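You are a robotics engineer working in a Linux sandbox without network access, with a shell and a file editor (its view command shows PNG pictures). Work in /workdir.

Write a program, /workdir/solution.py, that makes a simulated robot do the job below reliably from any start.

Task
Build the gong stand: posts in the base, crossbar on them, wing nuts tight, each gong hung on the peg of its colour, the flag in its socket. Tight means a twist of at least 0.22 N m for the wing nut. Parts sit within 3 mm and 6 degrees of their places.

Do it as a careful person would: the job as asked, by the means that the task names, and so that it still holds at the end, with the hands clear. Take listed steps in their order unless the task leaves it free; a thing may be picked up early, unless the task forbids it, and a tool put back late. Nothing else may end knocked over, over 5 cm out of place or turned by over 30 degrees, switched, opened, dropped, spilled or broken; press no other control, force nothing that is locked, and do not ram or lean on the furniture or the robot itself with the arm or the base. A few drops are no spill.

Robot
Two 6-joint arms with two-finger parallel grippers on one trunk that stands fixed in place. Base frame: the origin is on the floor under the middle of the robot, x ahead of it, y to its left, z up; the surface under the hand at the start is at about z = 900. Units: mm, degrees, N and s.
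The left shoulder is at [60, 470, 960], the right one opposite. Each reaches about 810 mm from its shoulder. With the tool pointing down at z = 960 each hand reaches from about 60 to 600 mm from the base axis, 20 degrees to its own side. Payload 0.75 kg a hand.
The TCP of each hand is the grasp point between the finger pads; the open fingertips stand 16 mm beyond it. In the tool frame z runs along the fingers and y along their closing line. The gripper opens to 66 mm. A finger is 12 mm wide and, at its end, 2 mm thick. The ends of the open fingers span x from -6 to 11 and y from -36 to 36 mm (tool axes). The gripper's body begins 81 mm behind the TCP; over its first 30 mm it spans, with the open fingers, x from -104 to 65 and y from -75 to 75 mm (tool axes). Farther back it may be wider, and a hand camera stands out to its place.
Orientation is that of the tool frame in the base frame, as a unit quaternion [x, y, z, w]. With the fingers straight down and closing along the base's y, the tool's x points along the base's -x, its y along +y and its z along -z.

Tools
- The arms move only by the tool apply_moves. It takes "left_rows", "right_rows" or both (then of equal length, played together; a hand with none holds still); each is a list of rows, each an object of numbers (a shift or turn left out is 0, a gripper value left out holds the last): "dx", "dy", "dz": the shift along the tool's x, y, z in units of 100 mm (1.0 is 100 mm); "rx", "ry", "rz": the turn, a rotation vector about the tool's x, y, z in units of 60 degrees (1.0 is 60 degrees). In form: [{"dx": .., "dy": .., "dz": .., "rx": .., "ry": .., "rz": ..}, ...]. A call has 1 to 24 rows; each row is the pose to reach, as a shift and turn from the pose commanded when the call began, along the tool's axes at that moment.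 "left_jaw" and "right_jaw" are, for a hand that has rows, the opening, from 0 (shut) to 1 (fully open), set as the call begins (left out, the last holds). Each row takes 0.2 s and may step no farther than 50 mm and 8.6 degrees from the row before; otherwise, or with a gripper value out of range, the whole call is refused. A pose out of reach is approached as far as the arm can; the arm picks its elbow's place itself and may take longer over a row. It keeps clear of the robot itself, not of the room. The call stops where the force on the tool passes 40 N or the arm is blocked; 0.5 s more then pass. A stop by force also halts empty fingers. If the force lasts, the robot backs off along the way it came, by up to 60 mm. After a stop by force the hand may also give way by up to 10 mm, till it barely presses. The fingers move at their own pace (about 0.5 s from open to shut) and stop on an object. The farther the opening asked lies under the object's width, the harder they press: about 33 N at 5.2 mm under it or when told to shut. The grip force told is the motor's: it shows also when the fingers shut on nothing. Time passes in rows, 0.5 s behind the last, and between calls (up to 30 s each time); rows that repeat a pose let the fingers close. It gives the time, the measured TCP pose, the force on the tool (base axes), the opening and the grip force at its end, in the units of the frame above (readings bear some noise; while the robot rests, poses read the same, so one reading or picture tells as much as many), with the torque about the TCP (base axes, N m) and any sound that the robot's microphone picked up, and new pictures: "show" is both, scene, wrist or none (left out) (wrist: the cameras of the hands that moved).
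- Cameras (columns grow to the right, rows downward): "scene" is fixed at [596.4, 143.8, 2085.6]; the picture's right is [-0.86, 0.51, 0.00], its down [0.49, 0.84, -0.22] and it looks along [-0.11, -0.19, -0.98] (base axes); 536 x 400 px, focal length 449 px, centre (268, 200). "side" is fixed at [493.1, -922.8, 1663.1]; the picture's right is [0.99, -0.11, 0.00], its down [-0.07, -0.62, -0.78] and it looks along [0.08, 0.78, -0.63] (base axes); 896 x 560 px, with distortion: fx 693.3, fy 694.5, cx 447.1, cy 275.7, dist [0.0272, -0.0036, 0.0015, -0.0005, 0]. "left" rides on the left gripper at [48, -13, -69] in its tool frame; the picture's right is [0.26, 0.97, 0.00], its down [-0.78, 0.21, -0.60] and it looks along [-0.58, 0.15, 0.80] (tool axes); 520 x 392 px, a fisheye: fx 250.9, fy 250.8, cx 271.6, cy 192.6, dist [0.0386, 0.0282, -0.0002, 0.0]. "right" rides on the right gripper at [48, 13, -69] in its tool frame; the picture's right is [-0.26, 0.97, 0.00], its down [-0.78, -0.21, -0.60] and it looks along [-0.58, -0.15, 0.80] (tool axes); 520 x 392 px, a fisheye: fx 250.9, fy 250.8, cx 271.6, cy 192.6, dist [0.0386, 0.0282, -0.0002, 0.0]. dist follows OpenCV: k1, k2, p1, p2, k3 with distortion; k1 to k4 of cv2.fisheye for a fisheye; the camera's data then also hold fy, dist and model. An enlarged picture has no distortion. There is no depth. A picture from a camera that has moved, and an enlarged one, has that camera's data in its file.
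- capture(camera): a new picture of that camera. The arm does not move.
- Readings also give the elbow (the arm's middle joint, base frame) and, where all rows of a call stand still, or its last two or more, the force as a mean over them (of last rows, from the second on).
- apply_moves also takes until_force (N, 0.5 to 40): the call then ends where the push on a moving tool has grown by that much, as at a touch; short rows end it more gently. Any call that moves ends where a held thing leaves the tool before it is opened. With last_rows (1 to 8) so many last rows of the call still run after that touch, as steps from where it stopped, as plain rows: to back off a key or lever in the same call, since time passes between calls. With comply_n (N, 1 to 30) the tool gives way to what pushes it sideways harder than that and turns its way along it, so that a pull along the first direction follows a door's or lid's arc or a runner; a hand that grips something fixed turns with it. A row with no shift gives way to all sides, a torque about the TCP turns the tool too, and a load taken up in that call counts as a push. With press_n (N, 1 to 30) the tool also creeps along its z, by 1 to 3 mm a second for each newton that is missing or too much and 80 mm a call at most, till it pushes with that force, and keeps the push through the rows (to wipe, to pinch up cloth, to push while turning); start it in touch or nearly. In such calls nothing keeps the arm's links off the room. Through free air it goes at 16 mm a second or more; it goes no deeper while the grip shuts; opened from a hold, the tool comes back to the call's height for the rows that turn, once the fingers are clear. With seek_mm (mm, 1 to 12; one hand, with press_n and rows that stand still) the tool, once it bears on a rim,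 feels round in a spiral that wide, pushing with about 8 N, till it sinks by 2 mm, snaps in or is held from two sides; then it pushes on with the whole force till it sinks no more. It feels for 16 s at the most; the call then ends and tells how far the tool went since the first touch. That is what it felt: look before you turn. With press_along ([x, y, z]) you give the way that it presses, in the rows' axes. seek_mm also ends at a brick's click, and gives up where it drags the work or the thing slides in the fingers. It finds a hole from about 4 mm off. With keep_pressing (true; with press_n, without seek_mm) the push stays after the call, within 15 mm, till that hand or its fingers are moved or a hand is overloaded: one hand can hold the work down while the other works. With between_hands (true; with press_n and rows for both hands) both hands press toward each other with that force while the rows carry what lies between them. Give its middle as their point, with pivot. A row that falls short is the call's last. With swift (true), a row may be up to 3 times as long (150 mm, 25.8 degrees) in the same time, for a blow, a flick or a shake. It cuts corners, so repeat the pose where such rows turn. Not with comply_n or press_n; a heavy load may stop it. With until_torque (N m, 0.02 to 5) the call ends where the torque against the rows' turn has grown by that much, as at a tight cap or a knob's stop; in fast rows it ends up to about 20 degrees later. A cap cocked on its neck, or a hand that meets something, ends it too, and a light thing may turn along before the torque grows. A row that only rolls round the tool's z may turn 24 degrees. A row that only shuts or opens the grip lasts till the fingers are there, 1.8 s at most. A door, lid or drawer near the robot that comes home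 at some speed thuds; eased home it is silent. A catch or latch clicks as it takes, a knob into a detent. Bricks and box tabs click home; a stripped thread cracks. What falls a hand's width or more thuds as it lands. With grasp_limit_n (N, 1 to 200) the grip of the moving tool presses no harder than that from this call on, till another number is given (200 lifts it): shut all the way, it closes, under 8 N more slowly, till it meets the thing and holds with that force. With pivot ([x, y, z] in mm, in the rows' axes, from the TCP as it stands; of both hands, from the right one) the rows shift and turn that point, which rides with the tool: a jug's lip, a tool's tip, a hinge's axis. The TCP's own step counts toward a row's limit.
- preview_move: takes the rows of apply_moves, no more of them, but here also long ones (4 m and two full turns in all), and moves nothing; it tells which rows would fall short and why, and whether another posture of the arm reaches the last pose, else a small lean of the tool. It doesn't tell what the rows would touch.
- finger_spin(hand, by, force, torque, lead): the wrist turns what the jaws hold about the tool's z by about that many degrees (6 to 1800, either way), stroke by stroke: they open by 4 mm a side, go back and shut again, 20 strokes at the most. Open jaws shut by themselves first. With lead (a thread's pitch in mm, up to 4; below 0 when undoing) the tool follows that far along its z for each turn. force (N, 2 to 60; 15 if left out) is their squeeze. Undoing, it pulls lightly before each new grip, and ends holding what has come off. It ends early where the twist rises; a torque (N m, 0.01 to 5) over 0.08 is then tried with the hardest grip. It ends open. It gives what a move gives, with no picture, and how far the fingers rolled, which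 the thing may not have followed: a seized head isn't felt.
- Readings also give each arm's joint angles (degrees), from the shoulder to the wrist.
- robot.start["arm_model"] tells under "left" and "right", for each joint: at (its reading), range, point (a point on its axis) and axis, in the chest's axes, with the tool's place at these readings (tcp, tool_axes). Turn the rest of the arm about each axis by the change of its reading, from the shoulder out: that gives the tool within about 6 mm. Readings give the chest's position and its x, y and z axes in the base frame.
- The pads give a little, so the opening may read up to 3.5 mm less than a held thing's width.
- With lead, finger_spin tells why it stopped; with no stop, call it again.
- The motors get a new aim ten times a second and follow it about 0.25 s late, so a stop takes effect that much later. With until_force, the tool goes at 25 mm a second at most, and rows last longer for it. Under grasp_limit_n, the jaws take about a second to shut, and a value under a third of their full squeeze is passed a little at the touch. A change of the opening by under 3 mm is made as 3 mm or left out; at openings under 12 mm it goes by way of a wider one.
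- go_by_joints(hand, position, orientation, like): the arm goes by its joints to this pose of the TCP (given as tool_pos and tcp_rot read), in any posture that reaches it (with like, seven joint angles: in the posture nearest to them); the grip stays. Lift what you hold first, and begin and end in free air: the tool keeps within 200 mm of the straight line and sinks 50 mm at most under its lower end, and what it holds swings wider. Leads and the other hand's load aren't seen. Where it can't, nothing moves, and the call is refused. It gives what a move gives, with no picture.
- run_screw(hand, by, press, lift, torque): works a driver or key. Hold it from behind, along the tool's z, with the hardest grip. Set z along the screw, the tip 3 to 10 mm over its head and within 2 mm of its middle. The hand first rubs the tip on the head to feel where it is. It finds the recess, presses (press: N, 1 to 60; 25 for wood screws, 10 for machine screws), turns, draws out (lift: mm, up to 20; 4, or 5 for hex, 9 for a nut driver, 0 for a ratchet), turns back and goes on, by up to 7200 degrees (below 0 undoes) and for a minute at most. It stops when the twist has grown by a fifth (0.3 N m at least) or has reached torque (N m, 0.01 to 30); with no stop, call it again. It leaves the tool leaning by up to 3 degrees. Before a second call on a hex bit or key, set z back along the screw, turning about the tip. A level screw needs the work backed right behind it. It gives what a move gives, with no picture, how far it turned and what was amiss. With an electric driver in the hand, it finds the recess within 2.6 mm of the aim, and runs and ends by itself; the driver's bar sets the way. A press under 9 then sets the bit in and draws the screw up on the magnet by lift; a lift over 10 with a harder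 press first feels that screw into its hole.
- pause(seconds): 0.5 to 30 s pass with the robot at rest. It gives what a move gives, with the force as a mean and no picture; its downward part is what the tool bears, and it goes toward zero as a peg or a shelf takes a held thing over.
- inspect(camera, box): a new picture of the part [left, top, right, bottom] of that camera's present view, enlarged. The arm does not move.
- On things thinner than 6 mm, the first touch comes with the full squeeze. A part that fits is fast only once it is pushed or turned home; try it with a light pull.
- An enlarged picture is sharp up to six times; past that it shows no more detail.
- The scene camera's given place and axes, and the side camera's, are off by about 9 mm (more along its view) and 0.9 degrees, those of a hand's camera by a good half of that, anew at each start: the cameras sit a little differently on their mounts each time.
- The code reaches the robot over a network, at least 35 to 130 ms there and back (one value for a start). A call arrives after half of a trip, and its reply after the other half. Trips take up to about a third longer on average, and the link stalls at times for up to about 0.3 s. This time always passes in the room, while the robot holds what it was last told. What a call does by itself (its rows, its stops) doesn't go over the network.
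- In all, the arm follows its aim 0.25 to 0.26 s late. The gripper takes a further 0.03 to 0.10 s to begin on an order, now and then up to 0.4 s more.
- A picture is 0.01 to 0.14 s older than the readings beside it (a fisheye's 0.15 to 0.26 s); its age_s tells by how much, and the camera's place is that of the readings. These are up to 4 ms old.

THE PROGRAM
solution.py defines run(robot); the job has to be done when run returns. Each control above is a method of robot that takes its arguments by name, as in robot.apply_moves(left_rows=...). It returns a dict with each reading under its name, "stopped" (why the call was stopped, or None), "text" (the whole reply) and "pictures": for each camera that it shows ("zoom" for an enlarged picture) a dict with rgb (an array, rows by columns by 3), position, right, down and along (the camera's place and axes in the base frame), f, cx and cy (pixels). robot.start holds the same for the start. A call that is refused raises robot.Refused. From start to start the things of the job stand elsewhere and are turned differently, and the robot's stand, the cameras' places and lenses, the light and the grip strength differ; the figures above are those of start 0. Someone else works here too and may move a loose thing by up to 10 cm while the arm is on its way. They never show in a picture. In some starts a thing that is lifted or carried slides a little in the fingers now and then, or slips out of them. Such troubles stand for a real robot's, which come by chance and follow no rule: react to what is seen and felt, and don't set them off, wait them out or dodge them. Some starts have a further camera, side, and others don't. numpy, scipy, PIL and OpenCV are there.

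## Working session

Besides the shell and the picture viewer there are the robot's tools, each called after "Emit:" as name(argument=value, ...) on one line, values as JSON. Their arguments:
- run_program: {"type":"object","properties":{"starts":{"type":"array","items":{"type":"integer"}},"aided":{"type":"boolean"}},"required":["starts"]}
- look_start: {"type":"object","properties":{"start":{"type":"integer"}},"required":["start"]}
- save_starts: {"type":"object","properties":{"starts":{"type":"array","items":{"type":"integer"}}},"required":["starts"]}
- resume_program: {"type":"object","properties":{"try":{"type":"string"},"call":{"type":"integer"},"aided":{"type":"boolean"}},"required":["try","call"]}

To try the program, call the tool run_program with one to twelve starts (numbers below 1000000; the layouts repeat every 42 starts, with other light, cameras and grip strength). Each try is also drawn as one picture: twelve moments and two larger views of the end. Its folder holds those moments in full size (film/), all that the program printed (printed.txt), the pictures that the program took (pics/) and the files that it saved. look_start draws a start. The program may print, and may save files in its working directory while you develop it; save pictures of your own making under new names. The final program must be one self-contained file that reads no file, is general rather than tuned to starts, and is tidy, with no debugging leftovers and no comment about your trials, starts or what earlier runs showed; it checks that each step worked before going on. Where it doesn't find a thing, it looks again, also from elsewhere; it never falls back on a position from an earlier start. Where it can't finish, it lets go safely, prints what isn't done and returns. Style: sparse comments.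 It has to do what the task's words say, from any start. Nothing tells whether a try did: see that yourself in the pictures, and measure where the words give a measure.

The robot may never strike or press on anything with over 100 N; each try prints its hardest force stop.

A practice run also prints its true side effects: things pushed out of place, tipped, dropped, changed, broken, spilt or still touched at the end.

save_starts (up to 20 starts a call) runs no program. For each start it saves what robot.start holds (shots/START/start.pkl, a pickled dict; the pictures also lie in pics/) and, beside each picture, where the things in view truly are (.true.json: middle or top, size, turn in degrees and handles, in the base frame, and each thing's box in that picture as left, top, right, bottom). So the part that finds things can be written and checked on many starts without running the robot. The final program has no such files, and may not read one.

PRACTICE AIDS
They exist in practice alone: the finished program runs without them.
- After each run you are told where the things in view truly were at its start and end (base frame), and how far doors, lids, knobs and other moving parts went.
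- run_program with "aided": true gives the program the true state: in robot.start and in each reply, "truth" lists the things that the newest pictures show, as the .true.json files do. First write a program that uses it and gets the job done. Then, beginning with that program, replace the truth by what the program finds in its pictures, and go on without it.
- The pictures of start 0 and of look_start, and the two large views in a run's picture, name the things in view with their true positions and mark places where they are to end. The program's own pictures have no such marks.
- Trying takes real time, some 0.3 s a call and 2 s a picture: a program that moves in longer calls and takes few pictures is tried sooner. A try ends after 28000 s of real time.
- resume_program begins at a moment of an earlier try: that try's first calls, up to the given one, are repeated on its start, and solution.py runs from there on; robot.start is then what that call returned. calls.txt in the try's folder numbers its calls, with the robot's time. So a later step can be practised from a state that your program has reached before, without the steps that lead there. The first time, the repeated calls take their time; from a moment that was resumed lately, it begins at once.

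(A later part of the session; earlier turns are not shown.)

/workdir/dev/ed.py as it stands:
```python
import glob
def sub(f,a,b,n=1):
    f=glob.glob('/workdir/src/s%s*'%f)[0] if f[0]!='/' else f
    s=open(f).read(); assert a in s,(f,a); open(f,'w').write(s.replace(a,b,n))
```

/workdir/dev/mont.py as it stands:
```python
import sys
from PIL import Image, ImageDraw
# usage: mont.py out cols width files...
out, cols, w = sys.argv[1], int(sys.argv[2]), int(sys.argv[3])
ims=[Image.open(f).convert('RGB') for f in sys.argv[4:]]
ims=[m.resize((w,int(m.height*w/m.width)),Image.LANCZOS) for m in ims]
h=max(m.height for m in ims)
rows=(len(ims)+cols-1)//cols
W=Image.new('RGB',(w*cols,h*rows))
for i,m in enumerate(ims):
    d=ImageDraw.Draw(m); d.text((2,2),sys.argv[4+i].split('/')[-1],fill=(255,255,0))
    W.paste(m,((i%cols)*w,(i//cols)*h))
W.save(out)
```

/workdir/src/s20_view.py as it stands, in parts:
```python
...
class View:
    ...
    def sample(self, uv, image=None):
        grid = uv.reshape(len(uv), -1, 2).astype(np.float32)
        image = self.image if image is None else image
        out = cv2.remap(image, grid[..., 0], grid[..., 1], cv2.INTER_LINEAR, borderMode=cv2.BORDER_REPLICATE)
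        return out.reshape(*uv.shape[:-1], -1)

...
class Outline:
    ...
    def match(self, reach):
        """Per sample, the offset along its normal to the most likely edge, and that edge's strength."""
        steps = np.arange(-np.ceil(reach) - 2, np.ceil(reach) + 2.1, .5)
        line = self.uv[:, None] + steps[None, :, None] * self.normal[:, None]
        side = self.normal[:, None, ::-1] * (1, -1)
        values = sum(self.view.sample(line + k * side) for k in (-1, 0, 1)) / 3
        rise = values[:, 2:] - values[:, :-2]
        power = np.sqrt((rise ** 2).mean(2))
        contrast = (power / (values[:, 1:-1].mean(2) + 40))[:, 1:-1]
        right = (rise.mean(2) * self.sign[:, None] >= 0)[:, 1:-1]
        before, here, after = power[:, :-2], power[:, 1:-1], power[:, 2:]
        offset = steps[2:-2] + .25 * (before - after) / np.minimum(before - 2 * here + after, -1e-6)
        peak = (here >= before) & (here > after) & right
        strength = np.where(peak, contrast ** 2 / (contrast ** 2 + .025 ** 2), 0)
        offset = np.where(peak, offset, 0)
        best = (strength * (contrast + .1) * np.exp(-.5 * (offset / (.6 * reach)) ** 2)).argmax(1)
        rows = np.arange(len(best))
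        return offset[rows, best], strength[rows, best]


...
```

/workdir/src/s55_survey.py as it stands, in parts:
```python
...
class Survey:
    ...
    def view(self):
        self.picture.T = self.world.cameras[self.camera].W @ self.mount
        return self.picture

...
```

```bash
cd /workdir/dev; export OMP_NUM_THREADS=1 OPENBLAS_NUM_THREADS=1; cp ../src/s20_view.py /tmp/s20_old.py; cat > /tmp/e.py <<'EOF'
from ed import sub
sub('20','''        values = sum(self.view.sample(line + k * side) for k in (-1, 0, 1)) / 3
''','''        lanes = np.array([self.view.sample(line + k * side) for k in (-1, 0, 1)])
        values, askew = lanes.mean(0), ((lanes[2] - lanes[0])[:, 2:-2] ** 2).mean(2)
''')
sub('20','''contrast ** 2 / (contrast ** 2 + .025 ** 2), 0)''','''contrast ** 2 / (contrast ** 2 + .025 ** 2) / (1 + (askew / (here ** 2 + .1)) ** 2), 0)''')
EOF
PYTHONPATH=. python3 /tmp/e.py; (python3 roc.py 028_start0 028_start1 028_start14 028_start13 > /tmp/r1.txt & (sleep 5; sed -i 's/contrast \*\* 2 + .025/contrast ** 2 + .035/' ../src/s20_view.py;  python3 roc.py 028_start0 028_start1 028_start14 028_start13 > /tmp/r2.txt) ; wait); cat /tmp/r1.txt; echo; cat /tmp/r2.txt
```

```text
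base         n 30 pos [0.59 0.6  0.6  0.71] neg [0.08 0.19 0.22 0.24] wide neg [0.11 0.27 0.34 0.39] dd 0.4
base/s       n  1 pos [0.82 0.82 0.82 0.82] neg [0.15 0.15 0.15 0.15] wide neg [0.22 0.22 0.22 0.22] dd 0.0
crossbar     n100 pos [0.53 0.55 0.58 0.68] neg [0.15 0.25 0.31 0.4 ] wide neg [0.13 0.26 0.36 0.49] dd 0.5
crossbar/s   n  8 pos [0.65 0.68 0.73 0.78] neg [0.08 0.25 0.25 0.25] wide neg [0.13 0.28 0.31 0.31] dd 0.2
flag         n 10 pos [0.52 0.56 0.65 0.77] neg [0.09 0.22 0.24 0.25] wide neg [0.15 0.34 0.38 0.4 ] dd 2.1
gong         n 55 pos [0.61 0.7  0.72 0.81] neg [0.19 0.3  0.35 0.37] wide neg [0.14 0.34 0.48 0.64] dd 0.2
nut          n 65 pos [0.12 0.26 0.61 0.71] neg [0.17 0.28 0.31 0.34] wide neg [0.2  0.29 0.34 0.48] dd 0.7
nut/s        n  2 pos [0.09 0.11 0.14 0.33] neg [0.06 0.11 0.11 0.12] wide neg [0.24 0.26 0.27 0.27] dd 3.6
post         n100 pos [0.5  0.52 0.63 0.76] neg [0.17 0.32 0.37 0.65] wide neg [0.17 0.37 0.51 0.66] dd 0.8
post/s       n  7 pos [0.69 0.69 0.7  0.76] neg [0.15 0.23 0.24 0.25] wide neg [0.09 0.37 0.4  0.42] dd 0.0

base         n 30 pos [0.54 0.54 0.55 0.66] neg [0.06 0.17 0.18 0.22] wide neg [0.08 0.23 0.3  0.37] dd 0.5
base/s       n  1 pos [0.79 0.79 0.79 0.79] neg [0.13 0.13 0.13 0.13] wide neg [0.21 0.21 0.21 0.21] dd 0.0
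crossbar     n100 pos [0.51 0.52 0.56 0.64] neg [0.13 0.24 0.3  0.37] wide neg [0.11 0.25 0.34 0.51] dd 0.5
crossbar/s   n  8 pos [0.62 0.65 0.71 0.76] neg [0.07 0.23 0.24 0.24] wide neg [0.11 0.28 0.3  0.3 ] dd 0.2
flag         n 10 pos [0.5  0.54 0.62 0.75] neg [0.09 0.19 0.22 0.23] wide neg [0.13 0.32 0.36 0.38] dd 1.6
gong         n 55 pos [0.56 0.63 0.68 0.78] neg [0.17 0.28 0.32 0.35] wide neg [0.12 0.3  0.46 0.63] dd 0.2
nut          n 65 pos [0.1  0.23 0.58 0.68] neg [0.14 0.24 0.28 0.3 ] wide neg [0.17 0.27 0.31 0.47] dd 1.5
nut/s        n  2 pos [0.09 0.1  0.13 0.31] neg [0.05 0.09 0.09 0.09] wide neg [0.21 0.23 0.23 0.23] dd 3.6
post         n100 pos [0.47 0.49 0.57 0.71] neg [0.15 0.28 0.35 0.62] wide neg [0.15 0.35 0.48 0.75] dd 0.8
post/s       n  7 pos [0.65 0.65 0.65 0.73] neg [0.12 0.21 0.23 0.24] wide neg [0.08 0.35 0.39 0.4 ] dd 0.1
```

```bash
cd /workdir/dev; sed -i 's/contrast \*\* 2 + .035/contrast ** 2 + .025/' ../src/s20_view.py; cat > /tmp/e.py <<'EOF'
from ed import sub
sub('50','least=.55','least=.47')
sub('60','least=.45','least=.4'); sub('60','least=.65','least=.58',9); sub('60','least=.75','least=.7')
EOF
PYTHONPATH=. python3 /tmp/e.py; grep -n "" ../runs/028_start13/log.txt | awk '/STEP 2/{f=1} f' | cut -d: -f2- | cut -c1-150 | head -60
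```

```text
[202 386/433] STEP 2 the crossbar on the posts done
[202 386/433] CHECKPOINT 3 call 202 rss 359
[202 386/442] plan 9.0s wing nut ('right', 6.3, array([ 0., -1., -0.]), array([ 0., 10., 22.])) ('right', 5.0, array([ 0., -1., -0.]), array([ 0., 10.
[205 404/452]   fit right wing_nut q 0.67 sup 53 [ 0.5  0.5 -2.   0.1 -0.7  0.1] sd [2.1 2.1 2.2 3.2 3.2 3.3]
[207 405/454]   fit right wing_nut q 0.69 sup 57 [-0.1  0.2 -1.  -0.4 -0.2  0.2] sd [1.1 1.1 1.2 1.4 1.4 1.3]
[209 409/457] closed right wing nut 34.3 35
[211 411/460]   fit right wing_nut q 0.86 sup 74 [ 0.5 -0.  -0.2 -0.7 -1.  -0.6] sd [2.1 1.3 2.3 2.7 4.1 2.3]
[211 411/471] plan 11.1s wing nut ('right', 0.0, array([-0., -1.,  0.]), array([ 0., 10., 22.])) ('right', 6.1, array([-0., -1.,  0.]), array([ 0., 10
[217 440/498]   fit right wing_nut q 0.82 sup 71 [ 0.3  0.2  0.1 -0.4  0.3 -0.5] sd [2.3 1.1 2.1 1.8 3.9 2.2]
[218 445/503] seat watch  [ 1.6 -0.7 22.7] [-0.5 -0.4  0.1]
[219 445/505]   fit right post q 0.85 sup 15 [-0.1  0.4 -2.1 -0.2 -0.1  0. ] sd [1.3 1.3 1.4 1.1 1.1 1.2]
[219 445/505]   fit right wing_nut q 0.77 sup 66 [ 0.8 -0.1  0.2 -0.5  0.2 -0.7] sd [1.4 1.  1.1 1.3 1.8 2. ]
[220 445/506]   fit left post q 0.77 sup 42 [ 1.1  0.5  0.9  0.2 -0.1 -0.2] sd [1.6 1.5 1.6 1.1 1.1 1.2]
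[220 445/506]   fit left wing_nut q 0.69 sup 21 [-1.4  0.1 -1.6 -0.5 -0.3  0.2] sd [1.5 1.3 1.1 1.3 1.5 2. ]
[223 449/510] seat hover (12, 1.5) [-0.1 -0.3  9.8] [ 0.6  0.  -0.1]
[224 449/512]   fit right post q 0.74 sup 22 [-1.  -0.   0.7 -0.1 -0.1  0. ] sd [1.2 1.1 1.  1.1 1.1 1.2]
[224 449/512]   fit right wing_nut q 0.78 sup 65 [ 1.7  0.1  0.6 -0.6 -0.   0.4] sd [1.1 1.  1.  1.2 1.4 1.4]
[225 449/513]   fit left post q 0.72 sup 37 [-0.2  0.3  0.8  0.3  0.1 -0.2] sd [1.  1.3 1.1 1.  1.  1.1]
[225 449/514]   fit left wing_nut q 0.70 sup 22 [-0.1 -0.5  1.2 -0.  -0.6 -0.8] sd [1.1 1.3 1.1 1.2 1.3 1.3]
[234 460/523] seat hover (8.5,) [-0.5 -0.3  8.5] [ 0.2 -0.2 -2.3]
[236 461/526]   fit right post q 0.89 sup 17 [-2.  -0.1  0.6 -0.   0.7  0.3] sd [2.4 2.2 1.8 1.2 1.3 1.3]
[236 461/526]   fit right wing_nut q 0.82 sup 63 [ 0.9  0.1 -0.2 -0.2 -1.7  1.8] sd [2.  2.1 1.9 2.2 2.2 1.8]
[237 461/528]   fit left post q 0.80 sup 28 [ 1.1  1.6  0.4  0.1 -0.3 -0.1] sd [1.9 2.2 1.4 1.1 1.2 1.2]
[237 461/528]   fit left wing_nut q 0.81 sup 25 [-0.5 -0.2 -0.7  0.4  1.4 -0.6] sd [1.3 2.  1.3 1.5 1.7 1.6]
[237 461/528] seat touched  [ 0.2  0.2 -0.1] [ 0.8 -0.3  2.1]
[240 466/532]   fit right post q 0.67 sup 15 [ 0.1 -0.2  0.2  0.1 -0.2 -0. ] sd [1.8 1.4 1.1 1.2 1.3 1.3]
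[240 466/532]   fit right wing_nut q 0.73 sup 44 [ 1.5  0.3 -0.1 -0.4  0.2 -0.8] sd [2.  1.2 1.6 1.8 2.  4. ]
[241 466/534]   fit left post q 0.83 sup 49 [0.2 1.5 0.4 0.1 0.1 0.2] sd [1.4 2.  1.3 1.1 1.2 1.2]
[241 466/534]   fit left wing_nut q 0.70 sup 51 [-0.  -0.3  0.1 -1.4 -0.  -0.5] sd [1.2 1.9 1.3 1.5 1.7 3.3]
[241 466/534] seat release  [ 0.2  0.1 -0.3] [ 1.3  3.  -1.2]
[241 466/534] STEP 3 a wing nut on its stud done
[241 466/534] CHECKPOINT 4 call 241 rss 359
[241 466/537] plan 3.7s wing nut ('right', 8.7, array([ 0. , -1. ,  0.3]), array([ 0., 11., 20.])) ('right', 3.6, array([ 0. , -1. ,  0.3]), array([ 0
[246 485/552]   fit right wing_nut q 0.79 sup 69 [-0.2 -0.3 -1.4 -0.2 -1.   0.1] sd [2.1 2.1 2.2 3.2 3.2 3.3]
[248 487/554]   fit right wing_nut q 0.80 sup 70 [ 0.   0.3 -0.9  0.1 -0.7 -0. ] sd [1.1 1.1 1.2 1.4 1.4 1.3]
[250 490/557] closed right wing nut 34.3 35
[252 492/561]   fit right wing_nut q 0.82 sup 70 [-0.1  0.4 -0.4 -2.  -0.3  0.2] sd [2.  1.4 2.3 2.8 4.  2.3]
[252 492/564] plan 3.3s wing nut ('right', 0.0, array([-0. , -1. ,  0.3]), array([ 0., 11., 19.])) ('right', 7.7, array([-0. , -1. ,  0.3]), array([ 0
[255 505/578]   fit right wing_nut q 0.85 sup 73 [ 0.   0.1  0.1 -0.3 -0.2 -0.6] sd [1.  2.3 2.2 4.1 1.5 2. ]
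[257 517/590] seat watch  [-0.2 -0.6 22.1] [0.4 0.3 0.9]
[258 517/591]   fit right post q 0.60 sup 10 [10.1 -1.7 -0.2  0.6  3.4  0.3] sd [3.8 2.5 1.3 1.4 1.7 1.6]
[258 517/591]   fit right wing_nut q 0.79 sup 67 [-0.   0.1 -0.  -0.3 -0.2 -0.1] sd [1.  1.2 1.1 1.8 1.3 1.8]
[259 517/593]   fit left post q 0.65 sup 30 [-1.8 -0.4 -2.9  0.4  0.   2.3] sd [1.6 2.  1.6 1.3 1.2 1.6]
[259 517/593]   fit left wing_nut q 0.70 sup 34 [ 0.5 -0.7  2.5  0.8 -1.  -0.2] sd [1.4 1.5 1.2 1.6 1.2 1.7]
[260 519/595] seat hover (12, 1.5) [ 0.1 -0.  10.4] [-2.  -0.6 -1.3]
[261 519/595]   fit right post q 0.39 sup 7 [-0.1  0.5  0.8 -0.   0.3 -0.1] sd [2.  1.9 1.8 1.2 1.3 1.5]
[261 519/596]   fit right wing_nut q 0.84 sup 69 [-0.1  0.1 -0.6 -0.5  0.1 -0.1] sd [2.  1.9 1.9 1.7 1.9 1.6]
[262 519/597]   fit left post q 0.67 sup 30 [-1.3  0.3 -0.9 -0.  -0.2  1.2] sd [2.2 2.  1.9 1.2 1.3 1.5]
[262 519/597]   fit left wing_nut q 0.81 sup 40 [ 0.8 -0.7  0.8 -0.1 -1.3 -0.2] sd [2.5 1.2 1.2 1.5 1.4 1.5]
[263 521/598] seat hover (8.5,) [ 0.2 -0.2  8.3] [-1.5  0.5 -0.5]
[265 522/602]   fit right wing_nut q 0.81 sup 55 [-0.  -0.2 -0.3 -0.2 -0.1  0.5] sd [1.  1.3 1.2 1.8 1.4 1.5]
[266 522/603]   fit left post q 0.73 sup 18 [-1.1  0.5  0.2  0.2 -0.2  1.4] sd [2.3 1.4 1.2 1.1 1.4 1.4]
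[266 522/603]   fit left wing_nut q 0.74 sup 38 [ 1.8 -0.3 -1.  -0.2 -0.1 -0.7] sd [2.2 1.2 1.2 1.6 1.3 1.4]
[266 522/603] seat touched  [ 1.8 -1.3 -1.4] [ 0.5 -0.3  0.8]
[269 526/610]   fit right wing_nut q 0.23 sup 15 [ 1.   0.3 -0.6  0.5  0.6  0.8] sd [2.  1.6 1.7 1.9 1.8 3.9]
[270 526/611]   fit left post q 0.73 sup 43 [-1.6  0.3  0.2 -0.1 -0.2 -0.8] sd [2.3 1.3 1.2 1.1 1.5 1.4]
[270 526/611]   fit left wing_nut q 0.42 sup 33 [ 1.3 -0.8  4.6  0.5  1.7 -3.4] sd [2.6 1.3 1.7 1.9 1.9 3.9]
[271 526/613]   fit right wing_nut q 0.19 sup 13 [ 1.3 -0.1 -1.  -0.5  1.9  0.8] sd [1.9 1.3 1.7 1.9 1.8 3.9]
[272 526/614]   fit left wing_nut q 0.36 sup 31 [ 0.6 -0.9  3.3  0.   0.6 -3.2] sd [2.6 1.3 1.7 1.9 1.9 3.9]
[273 526/615]   fit right wing_nut q 0.30 sup 21 [ 5.7  0.  -4.   4.9  2.6  1. ] sd [3.4 3.1 3.3 4.3 4.3 5.5]
```

```bash
cd /workdir/runs/028_start13; python3 ../../dev/mont.py /tmp/m.jpg 4 390 f0258_right_post.jpg f0259_left_post.jpg f0261_right_post.jpg f0262_left_post.jpg f0265_right_wing_nut.jpg f0266_left_post.jpg f0266_left_wing_nut.jpg f0270_left_post.jpg; cat printed.txt
```

```text
not done a wing nut on its stud no grip brings the wing nut to its place
troubles 6 sim 585.4
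calls 299 real 692
```

View /tmp/m.jpg

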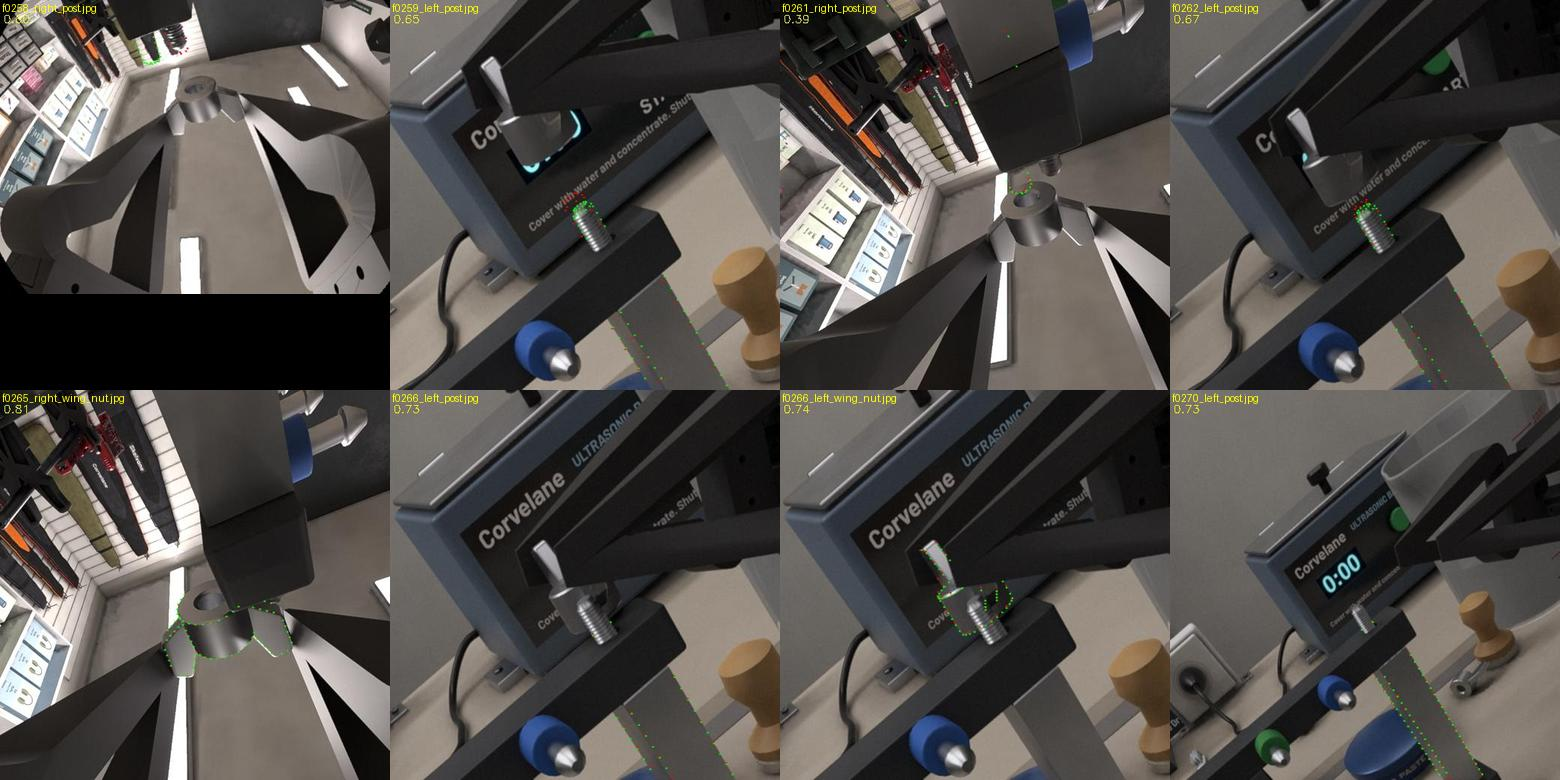

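```bash
cd /workdir/runs/028_start6; awk '/STEP 4/{f=1} /STEP 6/{f=0} f' log.txt | grep -v "fit .* \(post\|crossbar\)" | cut -c1-170 | tail -48
```

```text
[623 1028/1189]   fit right base q 0.74 sup 73 [ 1.7  0.5  2.7  0.3 -0.3  0.4] sd [1.3 1.4 1.3 1.  1.  1. ]
[625 1028/1191]   fit right base q 0.76 sup 79 [ 0.2  0.1 -0.   0.2  0.1  0.1] sd [1.2 1.  1.  1.  1.  1. ]
[625 1028/1191] draw_near 29.3s right post
[631 1044/1201]   fit scene base q 0.90 sup 114 [-0.   0.1  0.9  0.3  0.4 -0. ] sd [5.9 2.8 1.2 1.  1.  3.8]
[633 1044/1203]   fit right wing_nut q 0.35 sup 31 [-3.4  0.3 -2.2  0.7 -1.6  0.5] sd [2.3 1.6 1.4 1.4 1.6 1.9]
[634 1044/1204]   fit right wing_nut q 0.74 sup 59 [-6.2 -5.1 -7.8 -1.7 -1.7 -3. ] sd [3.6 3.3 3.1 4.1 4.2 4.3]
[637 1046/1206]   fit right wing_nut q 0.76 sup 66 [-1.2 -0.6 -2.7  0.6 -0.4 -0. ] sd [1.1 1.2 2.4 2.2 2.8 1.4]
[643 1054/1211] TROUBLE NoWay the way is out of the right arm's reach path_through<turn_fork<tighten
[647 1056/1215]   fit right wing_nut q 0.68 sup 59 [-0.5  1.  -0.7 -0.3 -0.8  2.5] sd [1.4 2.  2.5 1.8 1.8 2.1]
[650 1058/1217]   fit right wing_nut q 0.71 sup 60 [-0.7  1.4  0.2 -0.6 -1.   0.9] sd [1.7 1.7 2.1 1.4 1.7 1.5]
[656 1065/1223] TROUBLE NoWay the way is out of the right arm's reach path_through<turn_fork<tighten
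[660 1068/1226]   fit right wing_nut q 0.72 sup 63 [-0.1 -2.2 -2.   1.3  1.   1.1] sd [1.1 1.1 1.5 1.3 1.6 1.3]
[663 1070/1229]   fit right wing_nut q 0.73 sup 62 [ 0.2 -0.2 -0.   0.8  0.6  0.9] sd [1.1 1.1 1.7 1.6 1.9 1.5]
[665 1073/1232] TROUBLE NoWay the way is out of the right arm's reach path_through<turn_fork<tighten
[669 1076/1236]   fit right wing_nut q 0.72 sup 63 [ 0.3 -0.9 -2.6  0.2  0.4  0. ] sd [1.  1.1 1.4 1.4 1.6 1.3]
[672 1078/1239]   fit right wing_nut q 0.76 sup 65 [-0.3  0.5  1.3  1.2 -0.4  0.2] sd [1.1 1.1 1.6 1.6 1.9 1.5]
[675 1082/1242] TROUBLE NoWay the way is out of the right arm's reach path_through<turn_fork<tighten
[679 1085/1246]   fit right wing_nut q 0.73 sup 63 [-0.1 -0.  -0.8  0.2 -0.3  0.1] sd [1.  1.1 1.3 1.4 1.6 1.3]
[682 1087/1248]   fit right wing_nut q 0.74 sup 63 [-0.3  0.2 -0.8  0.4 -0.1  0.1] sd [1.  1.1 1.3 1.3 1.4 1.2]
[684 1095/1260] TROUBLE NoWay the way is out of the right arm's reach path_through<turn_fork<tighten
[688 1098/1264]   fit right wing_nut q 0.69 sup 60 [-0.9 -1.3 -2.7 -0.4  0.2  0.4] sd [1.8 2.8 2.4 2.  1.6 2.2]
[691 1100/1267]   fit right wing_nut q 0.72 sup 62 [0.5 1.2 2.9 0.2 0.1 1.1] sd [1.7 2.5 2.6 1.8 1.6 2.3]
[699 1114/1289] STOP apply_moves stopped in row 17 (right hand): the held thing left the tool; the commanded pose is now the measured one
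[705 1124/1296]   fit right wing_nut q 0.77 sup 65 [  1.2   3.2  -4.8  -2.4   1.2 -23.2] sd [ 2.1  2.6  2.6  2.1  1.9 14.8]
[718 1146/1319]   fit right wing_nut q 0.73 sup 60 [ -1.8   0.4  -2.8  -0.5   0.4 -12.8] sd [ 1.7  2.   1.7  2.   1.9 14.8]
[729 1165/1340]   fit right wing_nut q 0.71 sup 58 [ 0.9  0.7 -1.6 -0.7  1.1 -7.7] sd [ 1.4  1.7  1.5  1.9  1.8 14.8]
[740 1186/1362]   fit right wing_nut q 0.51 sup 41 [ 2.2  2.2 -1.1 -0.6  1.1 -5. ] sd [ 1.2  1.5  1.4  1.9  1.8 14.8]
[741 1186/1363]   fit right wing_nut q 0.80 sup 58 [  1.8   2.7  -1.   -1.2  -0.8 -25.7] sd [ 3.1  3.2  3.2  4.3  4.3 15.3]
[751 1204/1384]   fit right wing_nut q 0.73 sup 60 [ 0.1  1.1 -1.5 -0.2  0.1 -7.1] sd [ 1.2  1.5  1.3  1.9  1.8 14.7]
[762 1225/1409]   fit right wing_nut q 0.71 sup 57 [ 0.5  1.1 -1.2 -0.1  0.3 -8.5] sd [ 1.2  1.5  1.3  1.9  1.8 14.8]
[775 1248/1438]   fit right wing_nut q 0.54 sup 44 [-0.2  0.6 -1.2  0.7  0.9 -2.5] sd [ 1.3  1.5  1.3  1.9  1.8 14.8]
[776 1248/1439]   fit right wing_nut q 0.69 sup 58 [ -0.4   0.8  -1.    2.3   1.5 -20.9] sd [ 3.1  3.2  3.1  4.3  4.3 15.3]
[782 1254/1445] STOP apply_moves stopped in row 6 (right hand): the torque grew by the amount asked; the commanded pose is now the measured one
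[790 1270/1471]   fit right wing_nut q 0.75 sup 62 [  0.1   1.4  -1.3  -1.   -0.7 -15.4] sd [ 1.2  1.5  1.3  1.9  1.7 14.8]
[796 1276/1479] STOP apply_moves stopped in row 5 (right hand): the torque grew by the amount asked; the commanded pose is now the measured one
[799 1281/1486] pull_tight 0 0.29 22.8 [ 3.2   2.7   4.8  -0.06  0.02  0.29]
[804 1285/1491]   fit right wing_nut q 0.74 sup 62 [-0.4  0.3 -0.9 -0.   0.1  2.2] sd [ 1.3  1.5  1.3  1.8  1.8 14.8]
[809 1290/1498] STOP apply_moves stopped in row 3 (right hand): the torque grew by the amount asked; the commanded pose is now the measured one
[812 1295/1505] pull_tight 0 0.31 22.8 [ 2.    0.8   1.8  -0.06  0.04  0.31]
[817 1299/1510]   fit right wing_nut q 0.75 sup 61 [-0.4  0.6 -0.6  0.1  0.3  0.5] sd [ 1.3  1.4  1.3  1.8  1.8 14.8]
[820 1302/1516] STOP apply_moves stopped in row 3 (right hand): the torque grew by the amount asked; the commanded pose is now the measured one
[828 1318/1543]   fit right wing_nut q 0.75 sup 61 [ 1.   1.3 -0.7  0.1  0.4 -8.1] sd [ 1.3  1.7  1.3  2.   1.8 14.8]
[831 1321/1550] STOP apply_moves stopped in row 5 (right hand): the torque grew by the amount asked; the commanded pose is now the measured one
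[834 1326/1557] pull_tight 0 0.27 22.5 [ 1.8   1.2   3.2  -0.03  0.14  0.27]
[839 1329/1561]   fit right wing_nut q 0.76 sup 63 [-0.7 -0.3 -0.5  0.7 -0.4  3.1] sd [ 1.2  1.4  1.3  1.8  1.8 14.7]
[842 1332/1567] STOP apply_moves stopped in row 4 (right hand): the torque grew by the amount asked; the commanded pose is now the measured one
[845 1337/1574] pull_tight 0 0.39 23.0 [ 3.1   1.5   2.8  -0.06  0.1   0.39]
[849 1339/1577]   fit right wing_nut q 0.77 sup 55 [-0.   0.8 -1.7  0.9  0.4  0.2] sd [ 1.3  1.4  1.3  1.8  1.8 14.8]
```

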